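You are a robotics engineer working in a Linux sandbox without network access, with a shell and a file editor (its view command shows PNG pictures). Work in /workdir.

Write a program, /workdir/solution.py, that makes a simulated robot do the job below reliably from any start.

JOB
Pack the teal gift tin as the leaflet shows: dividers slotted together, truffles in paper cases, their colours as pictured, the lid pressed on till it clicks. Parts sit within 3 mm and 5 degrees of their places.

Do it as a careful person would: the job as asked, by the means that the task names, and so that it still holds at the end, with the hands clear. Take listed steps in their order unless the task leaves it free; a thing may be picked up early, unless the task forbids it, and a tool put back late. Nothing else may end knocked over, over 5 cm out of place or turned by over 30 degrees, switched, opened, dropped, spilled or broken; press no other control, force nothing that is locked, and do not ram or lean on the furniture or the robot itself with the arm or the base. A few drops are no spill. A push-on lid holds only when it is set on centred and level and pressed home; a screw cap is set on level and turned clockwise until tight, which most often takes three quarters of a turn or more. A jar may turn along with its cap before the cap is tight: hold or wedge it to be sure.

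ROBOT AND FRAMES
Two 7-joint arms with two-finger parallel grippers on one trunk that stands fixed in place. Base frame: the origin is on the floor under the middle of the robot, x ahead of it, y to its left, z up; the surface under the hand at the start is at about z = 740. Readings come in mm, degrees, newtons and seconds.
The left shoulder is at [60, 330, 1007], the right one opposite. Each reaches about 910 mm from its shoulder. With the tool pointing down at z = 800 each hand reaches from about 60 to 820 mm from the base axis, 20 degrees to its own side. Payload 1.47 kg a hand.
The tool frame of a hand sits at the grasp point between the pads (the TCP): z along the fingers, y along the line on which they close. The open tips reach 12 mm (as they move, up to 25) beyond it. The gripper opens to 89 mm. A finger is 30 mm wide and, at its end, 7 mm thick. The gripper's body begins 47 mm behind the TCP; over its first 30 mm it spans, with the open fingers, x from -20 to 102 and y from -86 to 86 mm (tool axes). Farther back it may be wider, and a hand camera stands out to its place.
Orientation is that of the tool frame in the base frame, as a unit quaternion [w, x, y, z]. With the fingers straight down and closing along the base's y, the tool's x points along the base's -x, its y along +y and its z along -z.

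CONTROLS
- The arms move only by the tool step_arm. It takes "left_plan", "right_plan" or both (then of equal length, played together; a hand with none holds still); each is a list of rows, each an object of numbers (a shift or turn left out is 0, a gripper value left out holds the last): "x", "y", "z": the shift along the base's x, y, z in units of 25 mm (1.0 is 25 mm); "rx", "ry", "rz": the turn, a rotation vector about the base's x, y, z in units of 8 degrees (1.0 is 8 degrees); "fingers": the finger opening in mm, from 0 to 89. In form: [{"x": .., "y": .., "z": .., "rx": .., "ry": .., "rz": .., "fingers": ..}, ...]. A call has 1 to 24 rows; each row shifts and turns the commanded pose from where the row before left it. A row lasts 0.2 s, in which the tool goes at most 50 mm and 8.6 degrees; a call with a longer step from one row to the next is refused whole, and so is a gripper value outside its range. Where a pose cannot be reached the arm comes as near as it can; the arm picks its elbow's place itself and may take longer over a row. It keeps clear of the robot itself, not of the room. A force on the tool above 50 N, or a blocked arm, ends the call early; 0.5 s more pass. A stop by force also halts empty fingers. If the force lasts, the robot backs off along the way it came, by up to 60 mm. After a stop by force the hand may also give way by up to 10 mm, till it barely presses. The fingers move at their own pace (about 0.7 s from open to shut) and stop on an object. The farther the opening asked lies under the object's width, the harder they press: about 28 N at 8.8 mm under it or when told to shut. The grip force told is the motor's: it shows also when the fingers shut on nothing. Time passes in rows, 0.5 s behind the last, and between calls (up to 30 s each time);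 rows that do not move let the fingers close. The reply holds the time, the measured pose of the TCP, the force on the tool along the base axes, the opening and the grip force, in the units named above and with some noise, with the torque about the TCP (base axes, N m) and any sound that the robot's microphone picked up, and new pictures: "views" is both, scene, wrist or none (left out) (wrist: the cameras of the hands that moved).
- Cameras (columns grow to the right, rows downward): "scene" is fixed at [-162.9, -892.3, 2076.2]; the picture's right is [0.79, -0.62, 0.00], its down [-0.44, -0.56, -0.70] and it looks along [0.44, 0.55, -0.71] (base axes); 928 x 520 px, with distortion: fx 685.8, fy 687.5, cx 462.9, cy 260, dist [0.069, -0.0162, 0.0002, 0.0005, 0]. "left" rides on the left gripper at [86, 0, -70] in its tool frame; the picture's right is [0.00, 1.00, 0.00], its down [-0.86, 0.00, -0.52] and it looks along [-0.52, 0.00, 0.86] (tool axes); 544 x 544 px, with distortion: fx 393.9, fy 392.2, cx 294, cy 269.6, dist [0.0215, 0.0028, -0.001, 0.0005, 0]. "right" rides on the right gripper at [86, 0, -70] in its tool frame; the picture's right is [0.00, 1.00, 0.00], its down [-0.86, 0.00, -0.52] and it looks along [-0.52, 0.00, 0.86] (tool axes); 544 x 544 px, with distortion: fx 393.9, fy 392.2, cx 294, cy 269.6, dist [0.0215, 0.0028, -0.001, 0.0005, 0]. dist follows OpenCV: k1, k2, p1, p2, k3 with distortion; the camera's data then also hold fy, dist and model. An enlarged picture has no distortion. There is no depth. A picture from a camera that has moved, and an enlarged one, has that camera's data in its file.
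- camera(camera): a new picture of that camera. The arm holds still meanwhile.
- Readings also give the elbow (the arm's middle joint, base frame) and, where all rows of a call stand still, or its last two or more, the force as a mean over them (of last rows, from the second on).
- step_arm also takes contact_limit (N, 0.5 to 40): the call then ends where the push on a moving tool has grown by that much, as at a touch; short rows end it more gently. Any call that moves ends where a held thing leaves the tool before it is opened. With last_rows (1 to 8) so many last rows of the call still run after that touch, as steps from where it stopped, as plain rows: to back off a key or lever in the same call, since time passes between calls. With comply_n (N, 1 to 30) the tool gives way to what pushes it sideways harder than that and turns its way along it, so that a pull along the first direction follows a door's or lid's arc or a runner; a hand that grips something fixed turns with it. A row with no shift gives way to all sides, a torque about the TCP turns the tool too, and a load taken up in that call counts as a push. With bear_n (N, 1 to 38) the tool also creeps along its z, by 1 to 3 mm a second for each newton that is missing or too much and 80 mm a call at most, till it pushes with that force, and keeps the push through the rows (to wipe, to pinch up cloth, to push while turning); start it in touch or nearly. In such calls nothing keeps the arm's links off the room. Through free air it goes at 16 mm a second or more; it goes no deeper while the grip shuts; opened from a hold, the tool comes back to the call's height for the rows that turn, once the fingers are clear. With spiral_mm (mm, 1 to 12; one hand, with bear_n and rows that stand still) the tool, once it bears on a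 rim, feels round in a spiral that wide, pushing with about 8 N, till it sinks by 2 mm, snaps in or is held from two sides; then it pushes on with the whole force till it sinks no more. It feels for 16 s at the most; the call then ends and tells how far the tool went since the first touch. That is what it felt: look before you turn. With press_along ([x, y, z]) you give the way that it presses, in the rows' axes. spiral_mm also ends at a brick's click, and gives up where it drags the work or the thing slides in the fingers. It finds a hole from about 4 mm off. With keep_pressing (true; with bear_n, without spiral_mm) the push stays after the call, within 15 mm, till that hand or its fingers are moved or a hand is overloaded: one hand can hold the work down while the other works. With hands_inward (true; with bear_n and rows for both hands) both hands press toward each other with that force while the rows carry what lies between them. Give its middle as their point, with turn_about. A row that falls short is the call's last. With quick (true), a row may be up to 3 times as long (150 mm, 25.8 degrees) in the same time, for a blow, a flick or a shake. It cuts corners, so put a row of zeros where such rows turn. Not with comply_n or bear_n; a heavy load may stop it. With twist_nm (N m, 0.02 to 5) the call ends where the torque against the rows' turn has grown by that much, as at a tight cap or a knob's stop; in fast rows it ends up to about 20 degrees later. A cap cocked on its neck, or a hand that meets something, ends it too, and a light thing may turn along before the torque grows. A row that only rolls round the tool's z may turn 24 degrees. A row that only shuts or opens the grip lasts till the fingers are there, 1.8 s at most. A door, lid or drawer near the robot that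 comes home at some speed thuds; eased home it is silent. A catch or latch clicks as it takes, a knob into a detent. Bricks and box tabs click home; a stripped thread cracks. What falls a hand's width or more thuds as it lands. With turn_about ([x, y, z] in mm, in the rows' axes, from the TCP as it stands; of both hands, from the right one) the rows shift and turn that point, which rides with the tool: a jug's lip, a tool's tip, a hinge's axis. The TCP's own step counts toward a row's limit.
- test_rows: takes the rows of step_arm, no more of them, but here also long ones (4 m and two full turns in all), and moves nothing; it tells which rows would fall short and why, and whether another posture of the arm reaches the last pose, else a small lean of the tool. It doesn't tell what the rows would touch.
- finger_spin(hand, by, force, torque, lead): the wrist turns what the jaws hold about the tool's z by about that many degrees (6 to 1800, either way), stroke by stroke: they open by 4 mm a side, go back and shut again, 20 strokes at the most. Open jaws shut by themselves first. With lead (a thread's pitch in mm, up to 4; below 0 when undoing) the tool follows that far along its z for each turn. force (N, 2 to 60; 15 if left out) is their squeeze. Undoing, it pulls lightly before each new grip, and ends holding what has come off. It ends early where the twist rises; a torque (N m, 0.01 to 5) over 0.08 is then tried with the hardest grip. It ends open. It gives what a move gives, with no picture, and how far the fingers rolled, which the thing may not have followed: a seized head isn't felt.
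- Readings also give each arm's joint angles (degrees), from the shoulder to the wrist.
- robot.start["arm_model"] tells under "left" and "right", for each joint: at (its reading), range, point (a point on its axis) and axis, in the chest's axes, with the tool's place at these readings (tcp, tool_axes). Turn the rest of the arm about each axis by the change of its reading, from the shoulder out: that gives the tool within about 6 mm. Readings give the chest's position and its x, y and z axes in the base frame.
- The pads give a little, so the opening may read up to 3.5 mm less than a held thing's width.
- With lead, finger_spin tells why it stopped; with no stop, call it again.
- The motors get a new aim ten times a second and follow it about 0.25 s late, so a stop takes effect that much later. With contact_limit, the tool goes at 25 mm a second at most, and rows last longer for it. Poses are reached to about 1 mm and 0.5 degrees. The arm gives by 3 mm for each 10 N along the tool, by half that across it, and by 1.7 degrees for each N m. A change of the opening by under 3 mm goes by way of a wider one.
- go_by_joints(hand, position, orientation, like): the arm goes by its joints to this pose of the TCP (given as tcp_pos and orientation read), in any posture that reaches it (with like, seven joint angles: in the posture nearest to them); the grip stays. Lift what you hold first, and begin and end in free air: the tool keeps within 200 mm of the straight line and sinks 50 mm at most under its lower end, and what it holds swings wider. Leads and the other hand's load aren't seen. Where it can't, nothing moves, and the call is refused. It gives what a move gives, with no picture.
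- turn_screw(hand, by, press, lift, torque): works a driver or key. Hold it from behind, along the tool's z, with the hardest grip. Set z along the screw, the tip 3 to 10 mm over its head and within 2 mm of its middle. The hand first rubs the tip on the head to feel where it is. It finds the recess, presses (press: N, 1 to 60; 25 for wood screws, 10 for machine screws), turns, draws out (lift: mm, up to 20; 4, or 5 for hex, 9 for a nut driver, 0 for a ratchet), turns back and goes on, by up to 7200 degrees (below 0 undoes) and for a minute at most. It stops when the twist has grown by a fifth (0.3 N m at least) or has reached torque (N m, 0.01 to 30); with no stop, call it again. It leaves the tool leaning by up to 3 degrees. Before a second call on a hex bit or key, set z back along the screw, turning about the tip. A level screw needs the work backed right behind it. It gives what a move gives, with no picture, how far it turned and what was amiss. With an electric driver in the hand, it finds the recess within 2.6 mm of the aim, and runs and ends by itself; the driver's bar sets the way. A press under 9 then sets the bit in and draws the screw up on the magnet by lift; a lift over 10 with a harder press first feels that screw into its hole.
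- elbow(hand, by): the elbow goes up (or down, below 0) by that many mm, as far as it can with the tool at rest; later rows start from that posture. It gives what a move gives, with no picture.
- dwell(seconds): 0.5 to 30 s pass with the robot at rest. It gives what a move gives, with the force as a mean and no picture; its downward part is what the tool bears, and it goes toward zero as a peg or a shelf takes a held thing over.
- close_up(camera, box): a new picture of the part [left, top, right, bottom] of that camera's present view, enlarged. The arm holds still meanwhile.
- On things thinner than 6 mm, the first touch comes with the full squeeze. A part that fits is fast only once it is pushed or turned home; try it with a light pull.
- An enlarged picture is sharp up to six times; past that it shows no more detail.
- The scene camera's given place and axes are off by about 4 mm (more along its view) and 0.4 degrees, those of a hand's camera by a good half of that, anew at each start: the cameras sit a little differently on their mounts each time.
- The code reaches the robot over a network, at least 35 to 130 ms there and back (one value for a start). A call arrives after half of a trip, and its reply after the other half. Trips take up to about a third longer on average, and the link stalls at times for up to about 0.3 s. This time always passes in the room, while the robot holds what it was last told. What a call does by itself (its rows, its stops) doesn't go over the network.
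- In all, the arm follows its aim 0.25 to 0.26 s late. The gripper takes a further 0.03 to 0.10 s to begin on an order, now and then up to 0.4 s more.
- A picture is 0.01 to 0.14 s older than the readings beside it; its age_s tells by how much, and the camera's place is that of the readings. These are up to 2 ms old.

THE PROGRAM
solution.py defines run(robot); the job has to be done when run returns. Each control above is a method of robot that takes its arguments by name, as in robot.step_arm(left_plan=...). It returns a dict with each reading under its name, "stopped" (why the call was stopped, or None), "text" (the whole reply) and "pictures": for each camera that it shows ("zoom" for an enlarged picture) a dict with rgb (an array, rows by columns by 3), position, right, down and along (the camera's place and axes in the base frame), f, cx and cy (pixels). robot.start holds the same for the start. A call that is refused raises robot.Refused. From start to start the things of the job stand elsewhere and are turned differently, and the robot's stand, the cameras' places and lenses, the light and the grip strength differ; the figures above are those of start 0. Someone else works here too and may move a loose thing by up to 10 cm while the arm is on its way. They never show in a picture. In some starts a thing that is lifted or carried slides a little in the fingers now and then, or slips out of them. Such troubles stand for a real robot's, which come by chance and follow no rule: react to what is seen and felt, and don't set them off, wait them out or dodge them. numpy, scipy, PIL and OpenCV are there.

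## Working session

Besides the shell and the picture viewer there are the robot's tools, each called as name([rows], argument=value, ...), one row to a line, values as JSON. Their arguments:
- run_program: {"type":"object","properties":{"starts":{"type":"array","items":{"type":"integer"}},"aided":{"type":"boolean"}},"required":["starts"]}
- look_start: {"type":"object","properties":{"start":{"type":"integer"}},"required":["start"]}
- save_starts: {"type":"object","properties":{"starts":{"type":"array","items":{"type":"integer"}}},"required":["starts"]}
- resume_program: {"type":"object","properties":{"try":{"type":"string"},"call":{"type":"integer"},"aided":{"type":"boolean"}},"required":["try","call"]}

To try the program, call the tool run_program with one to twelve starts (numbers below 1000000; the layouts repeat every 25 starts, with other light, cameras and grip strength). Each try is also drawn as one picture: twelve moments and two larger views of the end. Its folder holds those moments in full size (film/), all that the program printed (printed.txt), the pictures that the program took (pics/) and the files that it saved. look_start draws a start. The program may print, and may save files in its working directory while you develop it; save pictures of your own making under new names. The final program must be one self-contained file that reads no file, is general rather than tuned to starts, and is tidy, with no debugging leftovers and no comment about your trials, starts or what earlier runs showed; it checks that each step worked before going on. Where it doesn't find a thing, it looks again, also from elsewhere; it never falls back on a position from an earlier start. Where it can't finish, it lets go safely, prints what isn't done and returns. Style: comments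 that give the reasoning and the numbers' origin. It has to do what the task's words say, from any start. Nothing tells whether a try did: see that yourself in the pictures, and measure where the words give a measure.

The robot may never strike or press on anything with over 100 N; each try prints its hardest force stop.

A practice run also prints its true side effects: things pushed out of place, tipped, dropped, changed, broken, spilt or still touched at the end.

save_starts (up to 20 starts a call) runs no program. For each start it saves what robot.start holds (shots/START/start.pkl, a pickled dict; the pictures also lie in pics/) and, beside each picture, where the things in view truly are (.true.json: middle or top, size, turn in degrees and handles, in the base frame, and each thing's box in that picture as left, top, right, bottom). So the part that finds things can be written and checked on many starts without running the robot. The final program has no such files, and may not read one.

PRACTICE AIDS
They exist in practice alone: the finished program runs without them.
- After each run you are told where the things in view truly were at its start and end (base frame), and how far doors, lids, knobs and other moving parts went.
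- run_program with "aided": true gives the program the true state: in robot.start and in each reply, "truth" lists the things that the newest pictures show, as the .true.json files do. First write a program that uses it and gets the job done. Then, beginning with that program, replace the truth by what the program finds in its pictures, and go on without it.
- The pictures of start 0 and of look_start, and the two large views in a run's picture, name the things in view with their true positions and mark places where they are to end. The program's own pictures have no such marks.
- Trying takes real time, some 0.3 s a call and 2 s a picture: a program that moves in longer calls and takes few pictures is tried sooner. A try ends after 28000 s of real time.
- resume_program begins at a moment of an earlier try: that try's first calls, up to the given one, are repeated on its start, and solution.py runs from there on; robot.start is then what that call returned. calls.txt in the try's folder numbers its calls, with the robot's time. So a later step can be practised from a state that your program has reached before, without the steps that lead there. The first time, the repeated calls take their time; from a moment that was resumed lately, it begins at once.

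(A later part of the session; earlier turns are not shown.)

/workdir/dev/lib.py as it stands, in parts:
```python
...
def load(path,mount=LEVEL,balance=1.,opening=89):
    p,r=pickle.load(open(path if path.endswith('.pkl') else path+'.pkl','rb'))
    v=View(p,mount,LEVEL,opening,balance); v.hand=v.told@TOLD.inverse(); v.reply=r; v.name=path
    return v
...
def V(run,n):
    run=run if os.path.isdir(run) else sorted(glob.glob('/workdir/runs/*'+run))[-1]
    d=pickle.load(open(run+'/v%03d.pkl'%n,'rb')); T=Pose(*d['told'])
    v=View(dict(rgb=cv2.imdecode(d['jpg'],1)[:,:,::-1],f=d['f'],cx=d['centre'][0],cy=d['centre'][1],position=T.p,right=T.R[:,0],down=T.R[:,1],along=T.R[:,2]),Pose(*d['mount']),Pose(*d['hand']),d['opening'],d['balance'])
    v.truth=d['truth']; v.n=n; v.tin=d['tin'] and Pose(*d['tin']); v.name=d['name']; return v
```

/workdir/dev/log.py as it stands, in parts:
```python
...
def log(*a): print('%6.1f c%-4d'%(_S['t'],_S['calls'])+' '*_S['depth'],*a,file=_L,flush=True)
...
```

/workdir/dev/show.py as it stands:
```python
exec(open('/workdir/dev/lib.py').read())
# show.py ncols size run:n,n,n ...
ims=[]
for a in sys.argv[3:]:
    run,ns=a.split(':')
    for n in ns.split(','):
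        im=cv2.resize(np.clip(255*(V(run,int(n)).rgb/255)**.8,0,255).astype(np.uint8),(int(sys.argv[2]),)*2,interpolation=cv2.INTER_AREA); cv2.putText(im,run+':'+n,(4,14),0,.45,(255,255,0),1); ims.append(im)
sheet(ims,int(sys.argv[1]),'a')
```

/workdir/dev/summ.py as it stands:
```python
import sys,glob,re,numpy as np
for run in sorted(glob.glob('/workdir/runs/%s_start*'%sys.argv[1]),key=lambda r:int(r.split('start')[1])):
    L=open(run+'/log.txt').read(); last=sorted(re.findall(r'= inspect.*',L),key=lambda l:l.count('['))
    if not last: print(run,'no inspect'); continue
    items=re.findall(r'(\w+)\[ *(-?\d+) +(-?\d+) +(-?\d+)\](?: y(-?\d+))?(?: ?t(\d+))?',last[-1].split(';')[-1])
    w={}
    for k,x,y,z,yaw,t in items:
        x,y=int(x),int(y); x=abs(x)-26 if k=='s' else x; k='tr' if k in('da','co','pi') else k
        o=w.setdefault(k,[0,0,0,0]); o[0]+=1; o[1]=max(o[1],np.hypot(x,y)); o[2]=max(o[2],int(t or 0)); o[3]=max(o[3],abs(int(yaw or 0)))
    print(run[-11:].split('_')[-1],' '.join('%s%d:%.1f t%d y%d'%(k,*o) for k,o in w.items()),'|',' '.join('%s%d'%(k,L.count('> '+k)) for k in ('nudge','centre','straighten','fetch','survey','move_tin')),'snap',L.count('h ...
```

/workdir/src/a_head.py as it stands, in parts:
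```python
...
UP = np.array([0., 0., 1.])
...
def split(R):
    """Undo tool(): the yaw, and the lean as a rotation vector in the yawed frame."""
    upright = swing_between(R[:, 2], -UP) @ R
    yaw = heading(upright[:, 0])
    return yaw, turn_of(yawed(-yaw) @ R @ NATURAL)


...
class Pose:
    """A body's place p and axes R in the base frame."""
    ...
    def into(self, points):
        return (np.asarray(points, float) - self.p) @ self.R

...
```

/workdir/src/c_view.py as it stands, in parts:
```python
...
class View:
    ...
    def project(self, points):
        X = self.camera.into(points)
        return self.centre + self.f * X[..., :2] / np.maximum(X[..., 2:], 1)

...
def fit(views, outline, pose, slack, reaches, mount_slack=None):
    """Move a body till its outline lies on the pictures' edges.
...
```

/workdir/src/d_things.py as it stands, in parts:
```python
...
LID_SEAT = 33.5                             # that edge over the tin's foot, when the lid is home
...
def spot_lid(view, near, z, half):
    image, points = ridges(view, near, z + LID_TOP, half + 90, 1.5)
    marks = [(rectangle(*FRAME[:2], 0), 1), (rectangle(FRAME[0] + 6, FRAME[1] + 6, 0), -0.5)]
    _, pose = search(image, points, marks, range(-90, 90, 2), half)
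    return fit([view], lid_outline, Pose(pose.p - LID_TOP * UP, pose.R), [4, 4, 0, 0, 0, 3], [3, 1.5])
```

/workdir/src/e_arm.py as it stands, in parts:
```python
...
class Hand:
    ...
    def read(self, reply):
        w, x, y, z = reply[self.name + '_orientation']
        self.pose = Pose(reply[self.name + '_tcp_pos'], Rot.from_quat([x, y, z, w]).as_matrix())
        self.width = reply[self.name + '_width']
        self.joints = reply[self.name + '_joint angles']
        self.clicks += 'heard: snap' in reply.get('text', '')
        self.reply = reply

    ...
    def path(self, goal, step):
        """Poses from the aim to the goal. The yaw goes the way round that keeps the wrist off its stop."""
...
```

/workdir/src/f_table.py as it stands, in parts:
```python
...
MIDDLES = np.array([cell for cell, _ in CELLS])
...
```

```bash
cd /workdir; python3 dev/summ.py 039; echo; grep -n "truffle 4" runs/039_start24/log.txt | head -3; awk '/done truffle 4/{f=1} f' runs/039_start24/log.txt | cut -c1-200 | head -60
```

```text
start0 l1:1.0 t0 y0 s2:1.0 t0 y0 pa6:1.0 t0 y0 tr6:1.4 t0 y0 | nudge3 centre1 straighten0 fetch2 survey4 move_tin1 snap 1 slip 0 elbow 0 ! 0
start2 l1:0.0 t0 y0 s2:0.0 t1 y0 pa6:2.2 t0 y0 tr6:1.0 t0 y0 | nudge1 centre1 straighten0 fetch0 survey3 move_tin1 snap 1 slip 0 elbow 0 ! 0
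start4 l1:1.0 t0 y0 s2:1.0 t1 y0 pa6:1.4 t0 y0 tr6:2.2 t0 y0 | nudge1 centre1 straighten0 fetch0 survey2 move_tin1 snap 1 slip 0 elbow 0 ! 0
start6 l1:1.4 t0 y0 s2:1.4 t2 y0 pa6:2.0 t0 y0 tr6:2.2 t0 y0 | nudge1 centre0 straighten0 fetch0 survey3 move_tin1 snap 1 slip 0 elbow 0 ! 0
start8 l1:1.0 t0 y0 s2:0.0 t1 y0 pa6:1.0 t0 y0 tr6:1.4 t0 y0 | nudge2 centre0 straighten0 fetch1 survey1 move_tin0 snap 1 slip 0 elbow 0 ! 0
start12 l1:1.4 t0 y0 s2:1.0 t0 y0 pa6:6.4 t0 y0 tr3:7.2 t0 y0 | nudge9 centre1 straighten0 fetch2 survey2 move_tin1 snap 0 slip 0 elbow 0 ! 0
start14 l1:1.0 t0 y0 s2:1.0 t0 y0 pa6:2.0 t0 y0 tr6:1.0 t0 y0 | nudge0 centre3 straighten0 fetch1 survey1 move_tin0 snap 1 slip 1 elbow 0 ! 0
start16 l1:0.0 t0 y0 s2:1.0 t0 y0 pa6:1.4 t0 y0 tr6:1.4 t0 y0 | nudge0 centre3 straighten0 fetch1 survey3 move_tin1 snap 1 slip 0 elbow 0 ! 0
start19 l1:1.0 t0 y0 s2:1.4 t3 y7 pa6:6.7 t0 y0 tr5:7.2 t0 y0 | nudge1 centre1 straighten8 fetch2 survey1 move_tin0 snap 0 slip 1 elbow 0 ! 0
start24 l1:1.0 t0 y0 s2:1.0 t0 y0 pa6:4.5 t0 y0 tr4:4.5 t0 y0 | nudge6 centre1 straighten0 fetch0 survey6 move_tin1 snap 0 slip 0 elbow 0 ! 0

239: 952.5 c563  = done truffle 4 (dark) v089 False None
240: 959.5 c567  = examine truffle 4 (dark) [667.3 -68.9 774.3] -> (right [665.4 -67.1 774.3] arr) TRUE dark truffle [664.0, -67.0, 774.0] y-90.0 t0
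241: 959.5 c567  > take truffle 4 (dark) right [665.4 -67.1 774.3] arr
 952.5 c563  = done truffle 4 (dark) v089 False None
 959.5 c567  = examine truffle 4 (dark) [667.3 -68.9 774.3] -> (right [665.4 -67.1 774.3] arr) TRUE dark truffle [664.0, -67.0, 774.0] y-90.0 t0
 959.5 c567  > take truffle 4 (dark) right [665.4 -67.1 774.3] arr
 967.0 c571   = approach right <665.4,-67.1,798.2 y23.5 t0.0> 18 -> -0.21 err [-1.1 -0.4]
 975.5 c578   = grip right 28.50 -> 31.10 7.7N
 976.8 c579   = grip right 35.10 -> 35.40 0.0N
 978.2 c580   = grip right 30.30 -> 31.20 1.8N
 981.2 c582  = take -> (right [ 1.1  0.  24. ]) 
 981.2 c582  > put truffle 4 (dark) right [ 1.1  0.  24. ]
 984.9 c585   = follow_tin  right -> (True v092) <519.4,34.8,753.6 y62.3 t0.1> TRUE dark truffle [516.0, -23.0, 833.0] y-141.0 t0
 990.2 c588   = approach right <517.3,-23.0,816.1 y-27.7 t0.0> 6 -> 0.09 err [0.1 0.2]
 991.4 c589   = grip right 35.00 -> 34.80 0.1N
 997.5 c593  = inspect  -> v093 TRUE tin [518.0, 35.0, 776.0] y63.0 (est-true [ 0.9 -0. ]); l[-1  0 19] y0 t0 s[25  0 19] y0 t0 s[-26   0  20] y0 t0 pa[0 0 9] da[ 0  0 17] pa[1 0 9] co[-1  1 18] pa[0 
 997.5 c593  = done truffle 4 (dark) v093 True dark [0.6 1.  0.2 0.6]
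 997.5 c593  = done truffle 5 (coconut) v093 False None
1003.2 c595  = examine truffle 5 (coconut) [ 607.3 -184.4  774.3] -> None TRUE coconut truffle [604.0, -183.0, 774.0] y110.0 t0
1003.2 c595  > survey 
1018.2 c608  = survey -> None <518.9,35.0,753.6 y62.3 t0.1> v99
1029.4 c613  = examine truffle 5 (coconut) [ 604.3 -181.   774.3] -> None TRUE coconut truffle [604.0, -183.0, 774.0] y110.0 t0
1029.4 c613  > survey 
1045.6 c626  = survey -> None <518.9,35.0,753.6 y62.3 t0.1> v105
1055.8 c631  = examine truffle 5 (coconut) [ 606.3 -183.   774.3] -> None TRUE coconut truffle [604.0, -183.0, 774.0] y110.0 t0
1058.2 c633  = inspect  -> v107 TRUE tin [518.0, 35.0, 776.0] y63.0 (est-true [ 0.5 -0.3]); l[-1  0 19] y0 t0 s[25  0 19] y0 t0 s[-26   0  20] y0 t0 pa[0 0 9] da[ 0  0 17] pa[1 0 9] co[-1  1 18] pa[0 
1058.2 c633  = done truffle 5 (coconut) v107 False None
1058.2 c633  > survey 
1076.2 c646  = survey -> None <518.5,34.7,753.6 y62.3 t0.1> v112
1086.5 c651  = examine truffle 5 (coconut) [ 607.  -183.6  774.3] -> None TRUE coconut truffle [604.0, -183.0, 774.0] y110.0 t0
1086.5 c651  > survey 
1102.5 c664  = survey -> None <518.5,34.7,753.6 y62.3 t0.1> v118
1112.4 c669  = examine truffle 5 (coconut) [ 604.6 -181.6  774.3] -> None TRUE coconut truffle [604.0, -183.0, 774.0] y110.0 t0
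```

```bash
cd /workdir && awk '/done truffle 3/{f=1} f' runs/039_start12/log.txt | sed 's/TRUE tin.*);//; s/l\[.*t[0-9] s\[[^]]*\] y-\?[0-9]* t[0-9]//' | cut -c1-230 | head -50; echo ------; awk '/done truffle 2/{f=1} f' runs/039_start19/log.txt | sed 's/TRUE tin.*);//' | cut -c1-260 | head -90
```

```text
 863.0 c493  = done truffle 3 (dark) v076 False None
 875.7 c497  = examine truffle 3 (dark) [ 664.5 -175.4  774.3] -> (right [ 664.5 -175.6  774.3] arr) TRUE dark truffle [664.0, -175.0, 774.0] y160.0 t0
 875.7 c497  > take truffle 3 (dark) right [ 664.5 -175.6  774.3] arr
 887.1 c504   = approach right <664.5,-175.6,798.2 y-0.7 t0.0> 18 -> -0.11 err [0.4 0.6]
 895.6 c511   = grip right 28.50 -> 31.70 7.8N
 896.9 c512   = grip right 35.70 -> 36.20 0.2N
 898.3 c513   = grip right 30.90 -> 31.80 2.3N
 901.3 c515  = take -> (right [ 0.2 -0.  24.1]) 
 901.3 c515  > put truffle 3 (dark) right [ 0.2 -0.  24.1]
 906.3 c519   = follow_tin  right -> (True v079) <520.7,114.4,753.0 y-65.2 t0.1> TRUE dark truffle [567.0, 78.0, 835.0] y-174.0 t0
 910.5 c521   = approach right <566.2,78.0,816.1 y24.8 t0.0> 6 -> -0.21 err [-0.1 -0.4]
 911.6 c522   = grip right 35.00 -> 34.80 0.0N
 916.6 c526  = inspect  -> v080   pa[3 0 9] pa[0 0 9] pa[ 0  0 10] pi[ 1  1 18] pa[ 0  0 10] pa[0 1 9] co[ 0  0 17] pa[ 1  0 10] da[ 4  0 17]
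 916.6 c526  = done truffle 3 (dark) v080 False dark [-7.   6.2 -6.2  3. ]
 916.6 c526  > nudge truffle 3 (dark) right
 921.2 c528   = follow_tin  right -> (True v081) <521.0,114.4,753.0 y-65.2 t0.1> TRUE dark truffle [567.0, 75.0, 777.0] y-174.0 t0
 925.2 c530   = approach right <559.6,84.2,815.1 y55.1 t0.0> 5 -> 2.08 err [ 0.3 -0.2]
 934.3 c536  = inspect  -> v082   pa[5 1 9] pa[0 0 9] pa[ 0  0 10] pi[ 1  1 18] pa[ 0  1 10] pa[0 1 9] co[ 0  0 17] pa[ 1  1 10] da[ 5  2 17]
 934.3 c536  = done truffle 3 (dark) v082 False dark [-6.2  6.6 -3.8  3.8]
 934.3 c536  > nudge truffle 3 (dark) right
 939.3 c538   = follow_tin  right -> (True v083) <521.0,114.1,753.0 y-65.2 t0.1> TRUE dark truffle [570.0, 75.0, 777.0] y-175.0 t0
 944.4 c541   = approach right <560.5,84.3,815.1 y43.9 t0.0> 5 -> 2.18 err [0.2 0.4]
 952.9 c547  = inspect  -> v084   pa[4 3 9] pa[0 0 9] pa[ 0  0 10] pi[ 1  1 18] pa[ 0  1 10] pa[0 1 9] co[ 0  0 17] pa[ 1  0 10] da[ 6  3 17]
 952.9 c547  = done truffle 3 (dark) v084 False dark [-5.   7.  -2.2  4.2]
 952.9 c547  > nudge truffle 3 (dark) right
 958.1 c549   = follow_tin  right -> (True v085) <521.1,114.4,753.0 y-65.2 t0.1> TRUE dark truffle [571.0, 75.0, 777.0] y-175.0 t0
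 962.1 c551   = approach right <561.8,85.0,815.1 y32.7 t0.0> 5 -> 2.18 err [ 0.1 -0.1]
 971.0 c557  = inspect  -> v086   pa[5 4 9] pa[0 0 9] pa[ 0  0 10] pi[ 1  1 18] pa[ 0  1 10] pa[0 1 9] co[ 0  0 17] pa[ 1  0 10] da[ 6  3 17]
 971.0 c557  = done truffle 3 (dark) v086 False dark [-5.   7.  -2.2  4.6]
 971.0 c557  > nudge truffle 3 (dark) right
 975.9 c559   = follow_tin  right -> (True v087) <521.0,114.2,753.0 y-65.4 t0.1> TRUE dark truffle [571.0, 75.0, 777.0] y-175.0 t0
 981.0 c562   = approach right <561.5,84.7,815.1 y31.8 t0.0> 5 -> 2.18 err [-0.1  0.2]
 989.9 c568  = inspect  -> v088   pa[5 4 9] pa[0 0 9] pa[ 0  0 10] pi[ 1  1 18] pa[ 0  1 10] pa[0 1 9] co[ 0  0 17] pa[ 1  0 10] da[ 7  4 17]
 989.9 c568  = done truffle 3 (dark) v088 False dark [-3.8  6.6 -1.   5. ]
 989.9 c568  > nudge truffle 3 (dark) right
 995.6 c570   = follow_tin  right -> (True v089) <520.9,114.2,753.0 y-65.4 t0.1> TRUE dark truffle [572.0, 74.0, 777.0] y-175.0 t0
1006.6 c578   = approach right <562.7,84.2,815.1 y22.5 t0.0> 5 -> 1.98 err [-0.5  0.6]
1015.5 c584  = inspect  -> v090   pa[5 4 9] pa[ 0 -1  9] pa[-1 -1 10] pi[ 0  0 18] pa[ 0  0 10] pa[0 0 9] co[ 0 -1 17] pa[ 0  0 10] da[ 6  4 17]
1015.5 c584  = done truffle 3 (dark) v090 False dark [-3.4  7.  -0.2  3.8]
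1015.5 c584  > nudge truffle 3 (dark) right
1020.5 c586   = follow_tin  right -> (True v091) <521.1,114.5,753.0 y-65.4 t0.1> TRUE dark truffle [573.0, 75.0, 777.0] y-175.0 t0
1025.7 c589   = approach right <563.3,84.9,815.1 y18.4 t0.0> 5 -> 2.08 err [ 0.  -0.1]
1034.6 c595  = inspect  -> v092   pa[4 5 9] pa[ 0 -1  9] pa[ 0  0 10] pi[ 0  0 18] pa[ 0  0 10] pa[0 0 9] co[ 0 -1 17] pa[ 0  0 10] da[ 6  4 17]t1
1034.6 c595  = done truffle 3 (dark) v092 False dark [-2.6  7.  -0.6  3.8]
1034.6 c595  > nudge truffle 3 (dark) right
1040.4 c597   = follow_tin  right -> (True v093) <521.1,114.4,753.0 y-65.3 t0.1> TRUE dark truffle [573.0, 75.0, 777.0] y-176.0 t1
1045.6 c600   = approach right <564.1,84.9,815.1 y16.5 t0.0> 5 -> 2.28 err [-0.4  0.6]
1054.5 c606  = inspect  -> v094   pa[4 5 9] pa[ 0 -1  9] pa[ 0  0 10] pi[ 0  0 18] pa[ 0  0 10] pa[0 0 9] co[ 0 -1 17] pa[ 0  0 10] da[ 6  5 17]
1054.5 c606  = done truffle 3 (dark) v094 False dark [-2.6  7.  -0.2  3.8]
1054.5 c606  > nudge truffle 3 (dark) right
------
 775.3 c458  = done truffle 2 (coconut) v064 False None
 787.5 c462  = examine truffle 2 (coconut) [ 604.7 -186.2  774.3] -> (right [ 604.6 -183.7  774.3] arr) TRUE coconut truffle [604.0, -183.0, 774.0] y110.0 t0
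 787.5 c462  > take truffle 2 (coconut) right [ 604.6 -183.7  774.3] arr
 800.2 c470   = approach right <604.6,-183.7,798.2 y15.0 t0.0> 18 -> -0.81 err [-0.2  1.1]
 804.1 c473   = grip right 28.50 -> 31.40 6.6N
 805.5 c474   = grip right 35.40 -> 35.10 0.0N
 807.6 c475   = grip right 30.60 -> 31.60 21.8N
 808.5 c476   * SLIP at [330.0, 420.0, 980.2] [605.6, -184.5, 800.9]
 808.5 c476   * stopped in row 2 (right hand): the held thing left the tool; the commanded pose is now the measured one []
 809.9 c477   = grip right 27.60 -> 31.60 9.3N
 811.5 c478  = take -> (right [ 0.2 -0.  24.2]) 
 811.5 c478  > put truffle 2 (coconut) right [ 0.2 -0.  24.2]
 816.1 c481   * None ['right hand out of reach, approached as far as the arm can: row 2 (row 2: the arm is stretched; short by 25.0 mm and 0.0 degrees)']
 820.9 c485   = follow_tin  right -> (True v067) <538.8,107.6,753.2 y-90.3 t0.1> TRUE coconut truffle [564.0, 106.0, 831.0] y94.0 t0
 825.9 c487   = approach right <564.9,107.5,804.9 y-0.3 t0.1> 14.55 -> -0.05 err [0.2 0.2]
 827.3 c488   = grip right 35.00 -> 34.50 0.0N
 832.9 c492  = inspect  -> v068  l[ 1  0 19] y0 t0 s[26  0 19] y0 t2 s[-25   1  20] y0 t0 pa[1 0 9] pa[ 1 -1  9] pa[0 1 9] pi[ 2  0 18] pa[ 1  1 10] pa[0 0 9] co[ 1 -1 17]t1 pa[ 2  0 10]
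 832.9 c492  = done truffle 2 (coconut) v068 True coconut [-0.2 -1.  -0.6  0.2]
 832.9 c492  = done truffle 3 (dark) v068 False None
 844.9 c496  = examine truffle 3 (dark) [ 662.1 -127.6  774.3] -> (right [ 663.7 -125.8  774.3] arr) TRUE dark truffle [664.0, -125.0, 774.0] y160.0 t0
 844.9 c496  > take truffle 3 (dark) right [ 663.7 -125.8  774.3] arr
 855.0 c502   = approach right <663.7,-125.8,798.2 y3.7 t0.0> 18 -> 0.79 err [-1.1  0.6]
 860.0 c506   = grip right 28.50 -> 32.00 6.2N
 861.4 c507   = grip right 36.00 -> 36.10 0.0N
 862.8 c508   = grip right 31.20 -> 31.90 1.6N
 865.8 c510  = take -> (right [-0.3  0.  23. ]) 
 865.8 c510  > put truffle 3 (dark) right [-0.3  0.  23. ]
 872.9 c516   = follow_tin  right -> (True v071) <538.9,107.2,753.2 y-90.2 t0.1> TRUE dark truffle [564.0, 57.0, 836.0] y156.0 t0
 878.5 c519   = approach right <565.2,54.9,816.1 y-0.2 t0.0> 6 -> 0.19 err [ 0.4 -0.6]
 882.1 c522   = grip right 35.00 -> 34.60 0.1N
 887.8 c526  = inspect  -> v072  l[ 0  0 19] y0 t0 s[26  0 19] y0 t2 s[-26   1  20] y0 t0 pa[ 0  0 10] pa[ 0 -1  9] pa[0 0 9] pi[ 1 -1 18] pa[ 1  1 10] pa[-1  1  9] co[ 1  0 17]t1 pa[ 1 -1 10] da[ 1  0 17]
 887.8 c526  = done truffle 3 (dark) v072 True dark [-0.2 -0.6  0.2  0.2]
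 887.8 c526  = done truffle 4 (dark) v072 False None
 894.5 c530  = examine truffle 4 (dark) [663.6 -70.6 774.3] -> (right [664.1 -68.3 774.3] arr) TRUE dark truffle [664.0, -67.0, 774.0] y-90.0 t0
 894.5 c530  > take truffle 4 (dark) right [664.1 -68.3 774.3] arr
 901.2 c533   = approach right <664.1,-68.3,798.2 y23.4 t0.0> 18 -> -0.51 err [-0.1  0.7]
 905.0 c536   = grip right 28.50 -> 31.20 6.4N
 906.4 c537   = grip right 35.20 -> 35.40 0.0N
 907.8 c538   = grip right 30.40 -> 31.20 0.9N
 910.8 c540  = take -> (right [-0.1 -0.  23.5]) 
 910.8 c540  > put truffle 4 (dark) right [-0.1 -0.  23.5]
 916.5 c544   = follow_tin  right -> (True v075) <539.1,106.1,753.2 y-90.5 t0.1> TRUE dark truffle [515.0, 157.0, 836.0] y-113.0 t0
 925.5 c550   = approach right <513.5,158.5,816.1 y-0.5 t0.0> 6 -> 0.09 err [ 0.6 -0.5]
 929.1 c553   = grip right 35.00 -> 34.90 0.2N
 934.7 c557  = inspect  -> v076  l[ 0  0 19] y0 t0 s[26  0 19] y0 t2 s[-26   1  20] y0 t0 pa[ 0  0 10] da[ 0  1 18] pa[ 0 -1  9] pa[0 0 9] pi[ 1 -1 18] pa[ 1  1 10] pa[-1  1  9] co[ 1  0 17]t1 pa[ 1 -1 10] da[ 1  0 17]
 934.7 c557  = done truffle 4 (dark) v076 False dark [ 1.  -1.4  0.6 -1.8]
 934.7 c557  > nudge truffle 4 (dark) right
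 940.5 c559   = follow_tin  right -> (True v077) <538.8,106.9,753.2 y-90.3 t0.1> TRUE dark truffle [514.0, 159.0, 777.0] y-111.0 t0
 947.2 c563   = approach right <513.9,157.8,815.0 y26.6 t0.0> 5 -> -0.01 err [-0.4  0.8]
 957.5 c571  = inspect  -> v078  l[ 0  0 19] y0 t0 s[26  0 19] y0 t2 s[-26   1  20] y0 t0 pa[ 0  0 10] da[-2  0 18] pa[ 0 -1  9] pa[0 0 9] pi[ 1 -1 18] pa[-1  0 10] pa[-1  1  9] co[ 1  0 17]t1 pa[ 1 -1 10] da[ 1  0 17]
 957.5 c571  = done truffle 4 (dark) v078 True dark [-0.2  0.6 -0.6  0.2]
 957.5 c571  = done truffle 5 (coconut) v078 False None
 965.1 c575  = examine truffle 5 (coconut) [603.6 -70.6 774.3] -> (right [603.8 -68.1 774.3] arr) TRUE coconut truffle [604.0, -67.0, 774.0] y-40.0 t0
 965.1 c575  > take truffle 5 (coconut) right [603.8 -68.1 774.3] arr
 977.6 c583   = approach right <603.8,-68.1,798.2 y25.7 t0.0> 18 -> -0.91 err [ 0.4 -0.1]
 979.0 c584   = grip right 28.50 -> 31.10 6.5N
 980.2 c585   = grip right 35.10 -> 34.30 0.1N
 981.6 c586   = grip right 30.30 -> 31.30 1.3N
 984.6 c588  = take -> (right [-0.1 -0.  23.3]) 
 984.6 c588  > put truffle 5 (coconut) right [-0.1 -0.  23.3]
 993.4 c595   = follow_tin  right -> (True v081) <539.4,105.8,753.2 y-90.5 t0.1> TRUE coconut truffle [514.0, 107.0, 835.0] y-67.0 t0
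1005.4 c603   = approach right <513.2,106.1,804.9 y-0.5 t0.1> 14.55 -> 0.35 err [ 0.6 -1.5]
1010.2 c607   = grip right 35.00 -> 35.00 0.0N
1015.8 c611  = inspect  -> v082  l[ 0  0 19] y0 t0 s[27  0 19] y7 t0 s[-26   1  20] y0 t0 pa[ 0  0 10] da[-2  0 18] pa[1 0 9] co[ 1  1 17] pa[0 0 9] pi[ 1 -1 18] pa[-1  0 10] pa[0 1 9] co[ 1  0 17]t1 pa[ 1 -1 10] da[ 1  0 17]
1015.8 c611  = done the first short divider v082 False skew 8.0 flush True
1015.8 c611  > straighten the first short divider right
1019.7 c613   = follow_tin  right -> (True v083) <539.1,106.2,753.2 y-90.4 t0.1> TRUE coconut truffle [514.0, 106.0, 777.0] y-68.0 t0
1022.8 c614   = approach right <510.8,80.4,804.5 y-0.5 t0.0> 7 -> 10.72 err [0.7 0.9]
1027.2 c617  = inspect  -> v084  l[ 0  0 19] y0 t0 s[27  0 19] y7 t0 s[-26   1  20] y0 t0 pa[ 0  0 10] da[-2  0 18] pa[0 1 9] co[ 0  1 17] pa[0 0 9] pi[ 1 -1 18] pa[-1  0 10] pa[0 1 9] co[ 1  0 17]t1 pa[ 1 -1 10] da[ 1  0 17]
1027.2 c617  = done the first short divider v084 False skew 8.0 flush True
1027.2 c617  > straighten the first short divider right
1031.4 c619   = follow_tin  right -> (True v085) <539.3,106.1,753.2 y-90.4 t0.1> TRUE coconut truffle [514.0, 107.0, 777.0] y-68.0 t0
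1034.5 c620   = approach right <510.7,80.1,804.5 y-0.5 t0.0> 7 -> 10.02 err [0.6 0.8]
1038.9 c623  = inspect  -> v086  l[ 0  0 19] y0 t0 s[27  0 19] y7 t0 s[-26   1  20] y0 t0 pa[ 0  0 10] da[-2  0 18] pa[0 1 9] co[ 0  2 17] pa[0 0 9] pi[ 1 -1 18] pa[-1  0 10] pa[0 1 9] co[ 1  0 17]t1 pa[ 1 -1 10] da[ 1  0 17]
1038.9 c623  = done the first short divider v086 False skew 8.0 flush True
1038.9 c623  > straighten the first short divider right
1043.0 c625   = follow_tin  right -> (True v087) <539.2,106.3,753.2 y-90.4 t0.1> TRUE coconut truffle [515.0, 107.0, 777.0] y-68.0 t0
1046.1 c626   = approach right <510.7,80.3,804.5 y-0.5 t0.0> 7 -> 9.62 err [-0.5  1. ]
1050.5 c629  = inspect  -> v088  l[ 0  0 19] y0 t0 s[27  0 19] y7 t0 s[-26   1  20] y0 t0 pa[ 0  0 10] da[-2  0 18] pa[-1  2 10] co[-1  2 18] pa[0 0 9] pi[ 1 -1 18] pa[-1  0 10] pa[0 1 9] co[ 1  0 17]t1 pa[ 1 -1 10] da[ 1  0 17]
1050.5 c629  = done the first short divider v088 False skew 8.0 flush True
1050.5 c629  > straighten the first short divider right
1054.7 c631   = follow_tin  right -> (True v089) <539.2,106.4,753.2 y-90.5 t0.1> TRUE coconut truffle [515.0, 108.0, 777.0] y-67.0 t0
1057.7 c632   = approach right <510.9,80.4,804.5 y-0.5 t0.0> 7 -> 9.42 err [1.5 0.6]
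1062.2 c635  = inspect  -> v090  l[ 0  0 19] y0 t0 s[27  0 19] y7 t0 s[-26   1  20] y0 t0 pa[ 0  0 10] da[-2  0 18] pa[-2  2 10] co[-2  3 18] pa[0 0 9] pi[ 1 -1 18] pa[-1  0 10] pa[0 1 9] co[ 1  0 17]t1 pa[ 1 -1 10] da[ 1  0 17]
1062.2 c635  = done the first short divider v090 False skew 8.0 flush True
1062.2 c635  > straighten the first short divider right
1066.3 c637   = follow_tin  right -> (True v091) <539.2,106.4,753.2 y-90.4 t0.1> TRUE coconut truffle [516.0, 109.0, 777.0] y-67.0 t0
1077.9 c645   = approach right <510.8,80.2,804.5 y-0.5 t0.0> 7 -> 2.82 err [-0.8 -0.2]
1082.3 c648  = inspect  -> v092  l[ 0  0 19] y0 t0 s[26  0 19] y7 t2 s[-27   1  20] y-1 t0 pa[ 0  0 10] da[-2  0 18] pa[-6  2 10] co[-5  3 18] pa[0 0 9] pi[ 1 -1 18] pa[-1  0 10] pa[0 1 9] co[ 1 -1 17]t1 pa[ 1 -1 10] da[ 1  0 17]
1082.3 c648  = done the first short divider v092 False skew 8.0 flush True
```

```bash
cd /workdir && sed -n '/^def spot_truffles/,/^def lid_outline/p' src/d_things.py; awk '/done truffle 1/{f=1} f' runs/039_start24/log.txt | grep "inspect\|done truffle\|nudge" | sed 's/TRUE tin.*);//; s/l\[.*t[0-9] s\[[^]]*\] y-\?[0-9]* t[0-9]//' | cut -c1-230 | head -40; rm -f v/a.png; python3 dev/show.py 4 400 039_start24:94,100,106,93 039_start12:80,82,86,94
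```

```text
def spot_truffles(view, near, half):
    """A coconut truffle hardly differs from the dish in colour, so all are sought by their round edges."""
    return [(mark, p, flavour(view, p)) for mark, p in peaks(*roundness(view, near, TRUFFLE, half, 1.5), 0.6, 18)]


def best_ring(view, kind, near, radius, half):
    """The middle of the level circle across which a signal drops best all round."""
    points, around = grid(near, half, 0.4).reshape(-1, 1, 3), circle(1, n=72)[:, :3]
    drop = view.at(kind, points + (radius - 0.9) * around) - view.at(kind, points + (radius + 0.9) * around)
    return points[np.tanh(drop / 0.12).mean(1).argmax(), 0]


def spot_filling(view, floor):
    """The flavour of the truffle in a cell, its middle and the middle of its case's rim; None without a truffle.

    An empty case is as round and brown as a dark truffle, but shows the disc of its floor without a break.
    """
    ball, points = roundness(view, floor + TRUFFLE_SEAT * UP, TRUFFLE, 8, 0.6)
    kind = flavour(view, points.reshape(-1, 3)[ball.argmax()])
    if kind and ball.max() > 0.7 and roundness(view, floor + UP, CASE_FLOOR, 8, 0.6)[0].max() < 0.97:
        signal = {'dark': shade, 'coconut': light, 'pistachio': nutty}[kind]
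        middle = best_ring(view, signal, floor + TRUFFLE_SEAT * UP, TRUFFLE - 0.3, 7)
        return kind, middle, best_ring(view, cocoa, middle + (CASE_HEIGHT - TRUFFLE_SEAT) * UP, CASE_RIM + 0.6, 3.2)


# The lid is clear, and shows by the gold frame on its top. Its frame lies under the middle of its skirt.

FRAME = [73.8, 47.8, 1.6]


def lid_outline(eye):
 656.6 c387  = done truffle 1 (pistachio) v065 False None
 708.2 c418  = inspect  -> v069   pa[0 0 9] pa[1 0 9] pa[0 0 9] pi[ 0 -2 18]t1 pa[-1  1 10] pa[ 0  1 10] pa[-1 -1 10]
 708.2 c418  = done truffle 1 (pistachio) v069 True pistachio [ 1.4 -0.2  1.   0.2]
 708.2 c418  = done truffle 2 (coconut) v069 False None
 771.2 c458  = inspect  -> v073   pa[0 0 9] pa[1 0 9] co[-1  1 18] pa[0 0 9] pi[ 0 -2 18] pa[-1  1 10] pa[ 0  1 10] pa[-1 -1 10]
 771.2 c458  = done truffle 2 (coconut) v073 True coconut [0.2 0.6 0.2 0.6]
 771.2 c458  = done truffle 3 (dark) v073 False None
 818.5 c484  = inspect  -> v077   pa[0 0 9] pa[1 0 9] co[-1  1 18] pa[0 0 9] pi[ 0 -2 18] pa[-1  1 10] pa[ 0  1 10] pa[-1 -1 10] da[ 1  0 18]
 818.5 c484  = done truffle 3 (dark) v077 False dark [-2.6  5.  -0.2  1.8]
 818.5 c484  > nudge truffle 3 (dark) right
 838.2 c496  = inspect  -> v079   pa[0 0 9] pa[1 0 9] co[-1  1 18] pa[0 0 9] pi[ 0 -2 18] pa[-1  1 10] pa[-3 -2 10] pa[-1 -1 10] da[-2 -3 18]
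 838.2 c496  = done truffle 3 (dark) v079 False dark [-0.2  2.6  3.   5.8]
 838.2 c496  > nudge truffle 3 (dark) right
 859.6 c507  = inspect  -> v081   pa[0 0 9] pa[1 0 9] co[-1  1 18] pa[0 0 9] pi[ 0 -2 18] pa[-1  1 10] pa[-6 -3 10] pa[-1 -1 10] da[-6 -4 18]
 859.6 c507  = done truffle 3 (dark) v081 False dark [-0.2 -0.6 -1.  -2.6]
 859.6 c507  > nudge truffle 3 (dark) right
 885.7 c523  = inspect  -> v083   pa[0 0 9] pa[1 0 9] co[-1  1 18] pa[0 0 9] pi[ 0 -2 18] pa[-1  1 10] pa[-4 -3 10] pa[-1 -1 10] da[-4 -4 18]
 885.7 c523  = done truffle 3 (dark) v083 False dark [ 2.2 -5.8  2.2 -5.4]
 885.7 c523  > nudge truffle 3 (dark) right
 908.9 c537  = inspect  -> v085   pa[0 0 9] pa[1 0 9] co[-1  1 18] pa[0 0 9] pi[ 0 -2 18] pa[-1  1 10] pa[ 0  1 10] pa[-1 -1 10] da[ 0  0 18]
 908.9 c537  = done truffle 3 (dark) v085 False dark [-2.6  5.  -0.2  1.8]
 908.9 c537  > nudge truffle 3 (dark) right
 933.6 c553  = inspect  -> v087   pa[0 0 9] pa[1 0 9] co[-1  1 18] pa[0 0 9] pi[ 0 -2 18] pa[-1  1 10] pa[-3 -2 10] pa[-1 -1 10] da[-3 -2 18]
 933.6 c553  = done truffle 3 (dark) v087 False dark [-1.4  2.6  1.8  1.8]
 933.6 c553  > nudge truffle 3 (dark) right
 952.5 c563  = inspect  -> v089   pa[0 0 9] pa[1 0 9] co[-1  1 18] pa[0 0 9] pi[ 0 -2 18] pa[-1  1 10] pa[-4 -2 10] pa[-1 -1 10] da[-4 -2 18]
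 952.5 c563  = done truffle 3 (dark) v089 True dark [-1.4  1.4 -1.  -1.4]
 952.5 c563  = done truffle 4 (dark) v089 False None
 997.5 c593  = inspect  -> v093   pa[0 0 9] da[ 0  0 17] pa[1 0 9] co[-1  1 18] pa[0 0 9] pi[ 0 -2 18] pa[-1  1 10] pa[-4 -2 10] pa[-1 -1 10] da[-4 -2 18]
 997.5 c593  = done truffle 4 (dark) v093 True dark [0.6 1.  0.2 0.6]
 997.5 c593  = done truffle 5 (coconut) v093 False None
1058.2 c633  = inspect  -> v107   pa[0 0 9] da[ 0  0 17] pa[1 0 9] co[-1  1 18] pa[0 0 9] pi[ 0 -2 18] pa[-1  1 10] pa[-4 -2 10] pa[-1 -1 10] da[-4 -2 18]
1058.2 c633  = done truffle 5 (coconut) v107 False None
```

View /workdir/v/a.png

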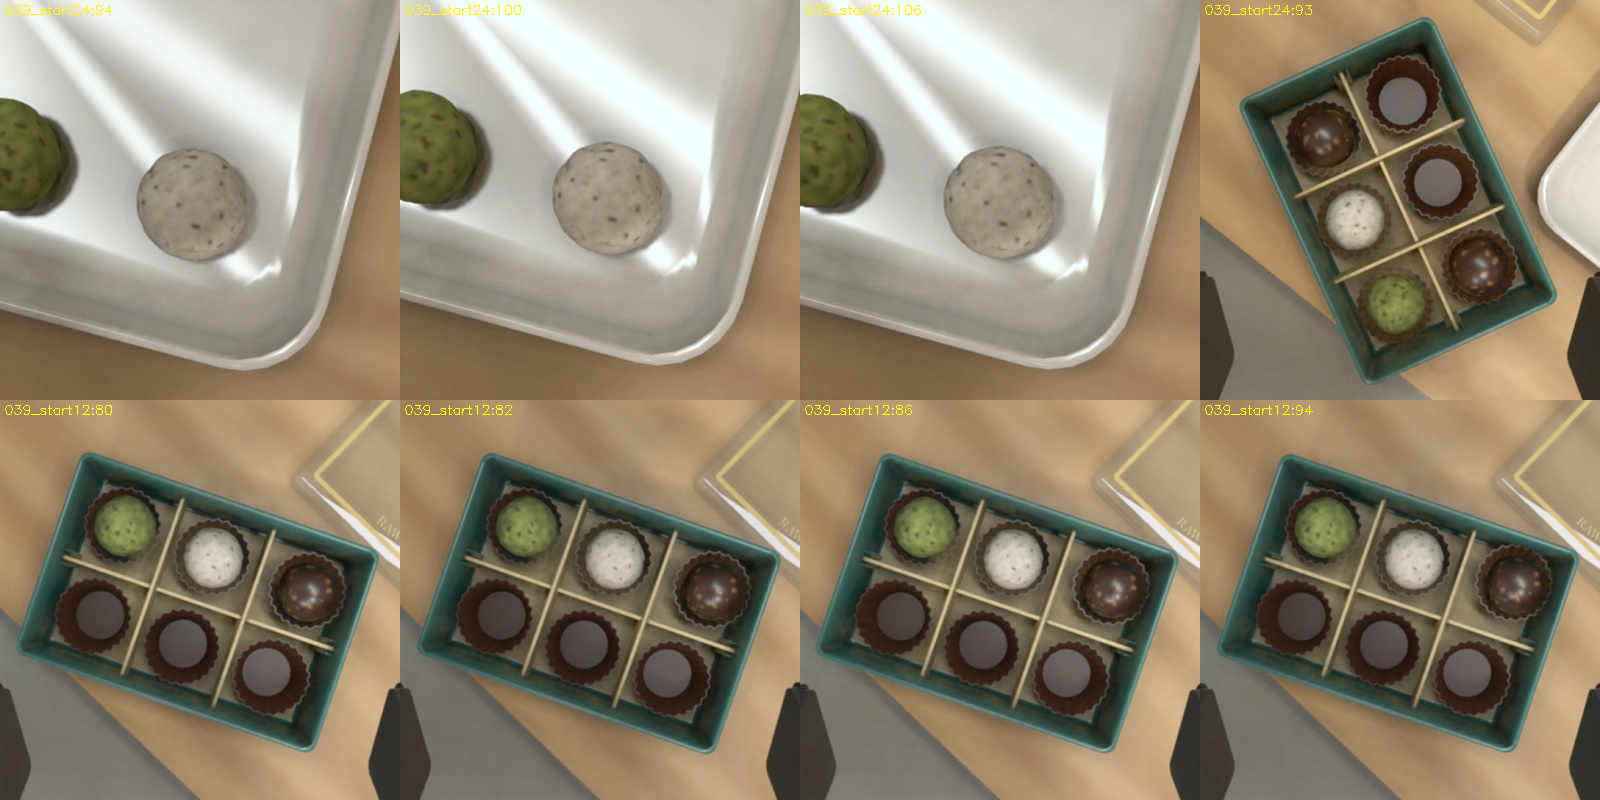

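```bash
cd /workdir && sed -n '/^# A truffle/,/^def spot_truffles/p' src/d_things.py; sed -n '/^def truffle_outline/,/^def spot_truffles/p' src/d_things.py | head -5;  sed -n '/^def white_balance/,/^def tin_outline/p' src/d_things.py; grep -n "^def \|^# " src/d_things.py
```

```text
def truffle_outline(eye):
    ring, R = circle(TRUFFLE, TRUFFLE ** 2 / np.linalg.norm(eye)), swing_between(UP, unit(eye))
    return [((ring.reshape(-1, 3) @ R.T).reshape(-1, 9), colour, 0.05)]


def white_balance(picture):
    pixels = picture['rgb'][::4, ::4].reshape(-1, 3) + 1.
    r, g, b = pixels.T
    wooden = (r > 1.1 * g) & (g > 1.25 * b) & (g > np.median(g))
    if wooden.mean() < 0.02:
        raise Trouble('the board is not in view')
    return WOOD / np.median(pixels[wooden], 0)


def level(view, kind, near, z, half, step, unseen=0.):
    """A signal as it would lie on a level square at height z, and that square's points."""
    points = grid([near[0], near[1], z], half, step)
    return np.where(view.sees(points), view.at(kind, points), unseen), points


def edge_map(view, points, seen=True):
    """A function that tells how plainly an edge lies across a direction at each point of a grid, from -1 to 1."""
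    image, seen = view.at(colour, points), view.sees(points) & seen
    dy, dx = (ndimage.gaussian_filter(image, (0.8, 0.8, 0), order=order) for order in ((1, 0, 0), (0, 1, 0)))

    def across(way):
        change, rest = (np.linalg.norm(c * dx + s * dy, axis=-1) for c, s in (way[:2], (-way[1], way[0])))
        return np.tanh((change - rest) / 0.025) * seen
    return across


def ridges(view, near, z, half, step):
    """Thin bright yellowish lines: the cards' top edges and the lid's gold frame."""
    points = grid([near[0], near[1], z], half, step)
    size = 2 * int(3.5 / step) + 1
    image = cv2.morphologyEx(view.at(gilt, points), cv2.MORPH_TOPHAT, np.ones((size, size), np.uint8))
    return np.where(view.sees(points), ramp(image, 0.04, 0.2), 0.3), points


# The tin. Its frame lies under the middle of its foot, with x along its length.

def tin_outline(eye, empty=False):
1:# Heights in the base frame and the parts' sizes (mm), measured with the hand cameras and by touch.
14:# Fingertips travel at this height: a part hangs up to 24 mm under them, and the tin is the tallest thing.
18:# Each camera is balanced so that the board has this colour; the dish and the counter are then grey.
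22:def ramp(value, zero, one):
26:def plum(r, g, b):
31:def green_lead(r, g, b):
35:def cocoa(r, g, b):
39:def gilt(r, g, b):
43:def colour(r, g, b):
47:def light(r, g, b):
51:def shade(r, g, b):
55:def nutty(r, g, b):
59:def teal(r, g, b):
63:def brown(r, g, b):
69:def wood(r, g, b):
73:def ground(r, g, b):
78:def card(r, g, b):
82:def white_balance(picture):
91:def level(view, kind, near, z, half, step, unseen=0.):
97:def edge_map(view, points, seen=True):
108:def ridges(view, near, z, half, step):
116:# The tin. Its frame lies under the middle of its foot, with x along its length.
118:def tin_outline(eye, empty=False):
131:def spot_tin(view, near, half):
141:# The dividers. A card's frame lies in its middle, with x along its length and z toward its top edge.
143:def top_edge(length):
148:def spot_holder(view, near, half):
155:def spot_standing(view, near, length, half, yaws):
165:def card_face(length):
178:def spot_face(view, expected, length, half, turns, hidden=None):
191:def spot_lying(view, near, half):
197:def fit_fallen(views, middle, length):
220:def spot_held(view, expected, length, holder):
227:# The paper cases. A case's frame lies under the middle of its foot, with z toward its mouth.
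229:def case_outline(eye):
247:def spot_cases(view, near, half):
254:def fit_case(views, middle, grounds=(BOARD, COUNTER)):
272:# The truffles are balls with a flat foot; a truffle's frame lies in its middle.
274:def truffle_outline(eye):
279:def flavour(view, p):
289:def roundness(view, near, radius, half, step):
296:def spot_truffles(view, near, half):
301:def best_ring(view, kind, near, radius, half):
308:def spot_filling(view, floor):
321:# The lid is clear, and shows by the gold frame on its top. Its frame lies under the middle of its skirt.
326:def lid_outline(eye):
332:def spot_lid(view, near, z, half):
```

```bash
cd /workdir && sed -n '227,296p' src/d_things.py; cat > dev/mk_fill.py <<'EOF'
exec(open('/workdir/dev/lib.py').read())
import re
# cells of every inspection picture: (run, view number, seat, true truffle, kind, true case, case tilt)
out=[]
for run in sorted(glob.glob('/workdir/runs/*_start*')):
    if int(os.path.basename(run)[:3])<20 or not os.path.exists(run+'/log.txt'): continue
    L=open(run+'/log.txt').read(); last={}
    ns=[int(m) for m in re.findall(r'= inspect  -> v(\d+)',L)]
    for n,nn in zip(ns,ns[1:]+[None]):
        try: d=pickle.load(open(run+'/v%03d.pkl'%n,'rb'))
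        except Exception: continue
        T=d['truth']
        if not T or d['tin'] is None: continue
        tin=[t for t in T if t['name']=='gift tin']
        if not tin or tin[0]['tilt']>1: continue
        P=Pose(*d['tin'])
        if not any('truffle' in t['name'] and np.all(np.abs(P.into(t['centre'])[:2])<[80,54]) for t in T): continue
        v=V(run,n)
        est,sh=fit([v], tin_outline, P, [2, 2, 0, 0, 0, 1.5], [4, 2, 1.2])
        if sh<0.55: continue
        if spot_lid(v,est.out([0,0,LID_SEAT]),est.p[2]+LID_SEAT,10)[1]>0.5: continue
        shift=(est.p-tin[0]['centre'])*[1,1,0]
        for i,c in enumerate(MIDDLES):
            seat=est.out(c)
            tr=[t for t in T if 'truffle' in t['name'] and np.linalg.norm((np.array(t['centre'])+shift-seat)[:2])<15 and t['centre'][2]<782]
            ca=[t for t in T if 'case' in t['name'] and np.linalg.norm((np.array(t['centre'])+shift-seat)[:2])<15 and t['centre'][2]<782]
            if not ca: continue
            key=(tuple(tr[0]['centre']) if tr else None,tuple(ca[0]['centre']),d['name'])
            if last.get(i)==key: continue
            last[i]=key
            # keep a crop
            u=v.project(seat+10*UP); h=int(v.f*42/250); a,b=np.clip((u-h).astype(int),0,None)
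            out.append(dict(run=os.path.basename(run),n=n,cell=i,seat=seat,tin=(est.p,est.R),rgb=v.rgb[b:b+2*h,a:a+2*h].astype(np.float16),f=v.f,centre=v.centre-[a,b],cam=(v.camera.p,v.camera.R),hand=(v.hand.p,v.hand.R),opening=v.opening,
               truffle=np.array(tr[0]['centre'])+shift if tr else None,kind=tr[0]['name'].split()[0] if tr else None,case=np.array(ca[0]['centre'])+shift,tilt=ca[0]['tilt']))
    print(run,len(out),flush=True)
pickle.dump(out,open('/workdir/dev/fill.pkl','wb'))
EOF
timeout 575 python3 dev/mk_fill.py | tail -2; ls -la dev/fill.pkl
```

```text
# The paper cases. A case's frame lies under the middle of its foot, with z toward its mouth.

def case_outline(eye):
    foot, rim = circle(CASE_FOOT), circle(CASE_RIM, CASE_HEIGHT)
    wall = unit(rim[:, :3] - foot[:, :3])
    normal = np.cross(foot[:, 3:6], wall)
    facing = np.sum(normal * (eye - foot[:, :3]), 1)
    parts = [rim[(facing > 0) != (eye[2] > CASE_HEIGHT)], foot[(facing > 0) != (eye[2] < 0)]]
    for i in np.flatnonzero(facing * np.roll(facing, 1) < 0):
        i -= abs(facing[i - 1]) < abs(facing[i])
        parts.append(segment(foot[i, :3], rim[i, :3], normal[i]))
    samples = np.vstack(parts)
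    samples[:, 6:9] = samples[:, :3] - CASE_HEIGHT / 2 * UP
    # Through the mouth the floor shows as a pale disc. Its edge is crisp, whereas the pleated rim is a zigzag.
    disc = circle(CASE_FLOOR, 1.)
    at_mouth = disc[:, :3] + (eye - disc[:, :3]) * CASE_HEIGHT / max(eye[2], 1e-3)
    disc = disc[np.linalg.norm(at_mouth[:, :2], axis=1) < CASE_RIM - 2.5]
    return [(samples, cocoa, 0.03)] + [(disc, colour, 0.08)] * (len(disc) > 0)


def spot_cases(view, near, half):
    image, points = level(view, brown, near, BOARD + 10, half + 30, 2.)
    score = match(image, 2., [(circle(5), 0.3), (circle(11), 0.4), (circle(15), 0.3), (circle(28), -1)])
    clear = match(level(view, ground, near, BOARD, half + 30, 2., unseen=1.)[0], 2., [(circle(28), 1)])
    return peaks(cv2.GaussianBlur(score * ramp(clear, 0.15, 0.6), (0, 0), 1), points, 0.4, 16)


def fit_case(views, middle, grounds=(BOARD, COUNTER)):
    """Try the case upright, then mouth down and lying every way round; a lying case's middle is 16 mm up."""
    standing = [(tilt, 0, ground + CASE_HEIGHT / 2) for tilt in (0, 180) for ground in grounds]
    lying = [(tilt, yaw, np.mean(grounds) + 16) for tilt in (40, 72) for yaw in range(0, 360, 45)]
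    best = (LEVEL, 0.)
    for ways, loose in ((standing, 0), (lying, 1)):
        for tilt, yaw, z in ways:
            R = yawed(yaw) @ turn([0, tilt, 0])
            p = views[0].on_level(views[0].project(middle), z)[0] - R[:, 2] * CASE_HEIGHT / 2
            slack = [5, 5, 5 * loose, 20 * loose, 20 * loose, 0]
            pose, share = fit(views, case_outline, Pose(p, R), slack, [7, 4, 3])
            if share > best[1] + 0.05 * (tilt > 0) and (pose.tilt > 25 or not loose):
                best = (pose, share)
        if best[1] > 0.8 and best[0].tilt < 1:
            break
    return best


# The truffles are balls with a flat foot; a truffle's frame lies in its middle.

def truffle_outline(eye):
    ring, R = circle(TRUFFLE, TRUFFLE ** 2 / np.linalg.norm(eye)), swing_between(UP, unit(eye))
    return [((ring.reshape(-1, 3) @ R.T).reshape(-1, 9), colour, 0.05)]


def flavour(view, p):
    """What the ball at p is, from its colour."""
    r, g, b = np.median(view.sample(view.rgb, view.project(p + np.vstack([circle(4), circle(9)])[:, :3])), 0)
    if plum(r, g, b) < -0.42 and g > 0.98 * r:
        return 'pistachio'
    if g < 100 and plum(r, g, b) > -0.03 and r > 1.05 * g:
        return 'dark'
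    return 'coconut' if g > 120 and b > 0.78 * r else None


def roundness(view, near, radius, half, step):
    """How plainly a level circle shows round each point within `half` mm, and those points."""
    points, rim = grid(near, half + radius + 4, step), int((radius + 4) / step)
    score = match(edge_map(view, points), step, [(sample[None], 1 / 24) for sample in circle(radius, n=24)])
    return score[rim:-rim, rim:-rim], points[rim:-rim, rim:-rim]


def spot_truffles(view, near, half):
/workdir/runs/039_start6 551
/workdir/runs/039_start8 564
-rw-r--r-- 1 agent agent 140547654 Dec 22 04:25 dev/fill.pkl
```

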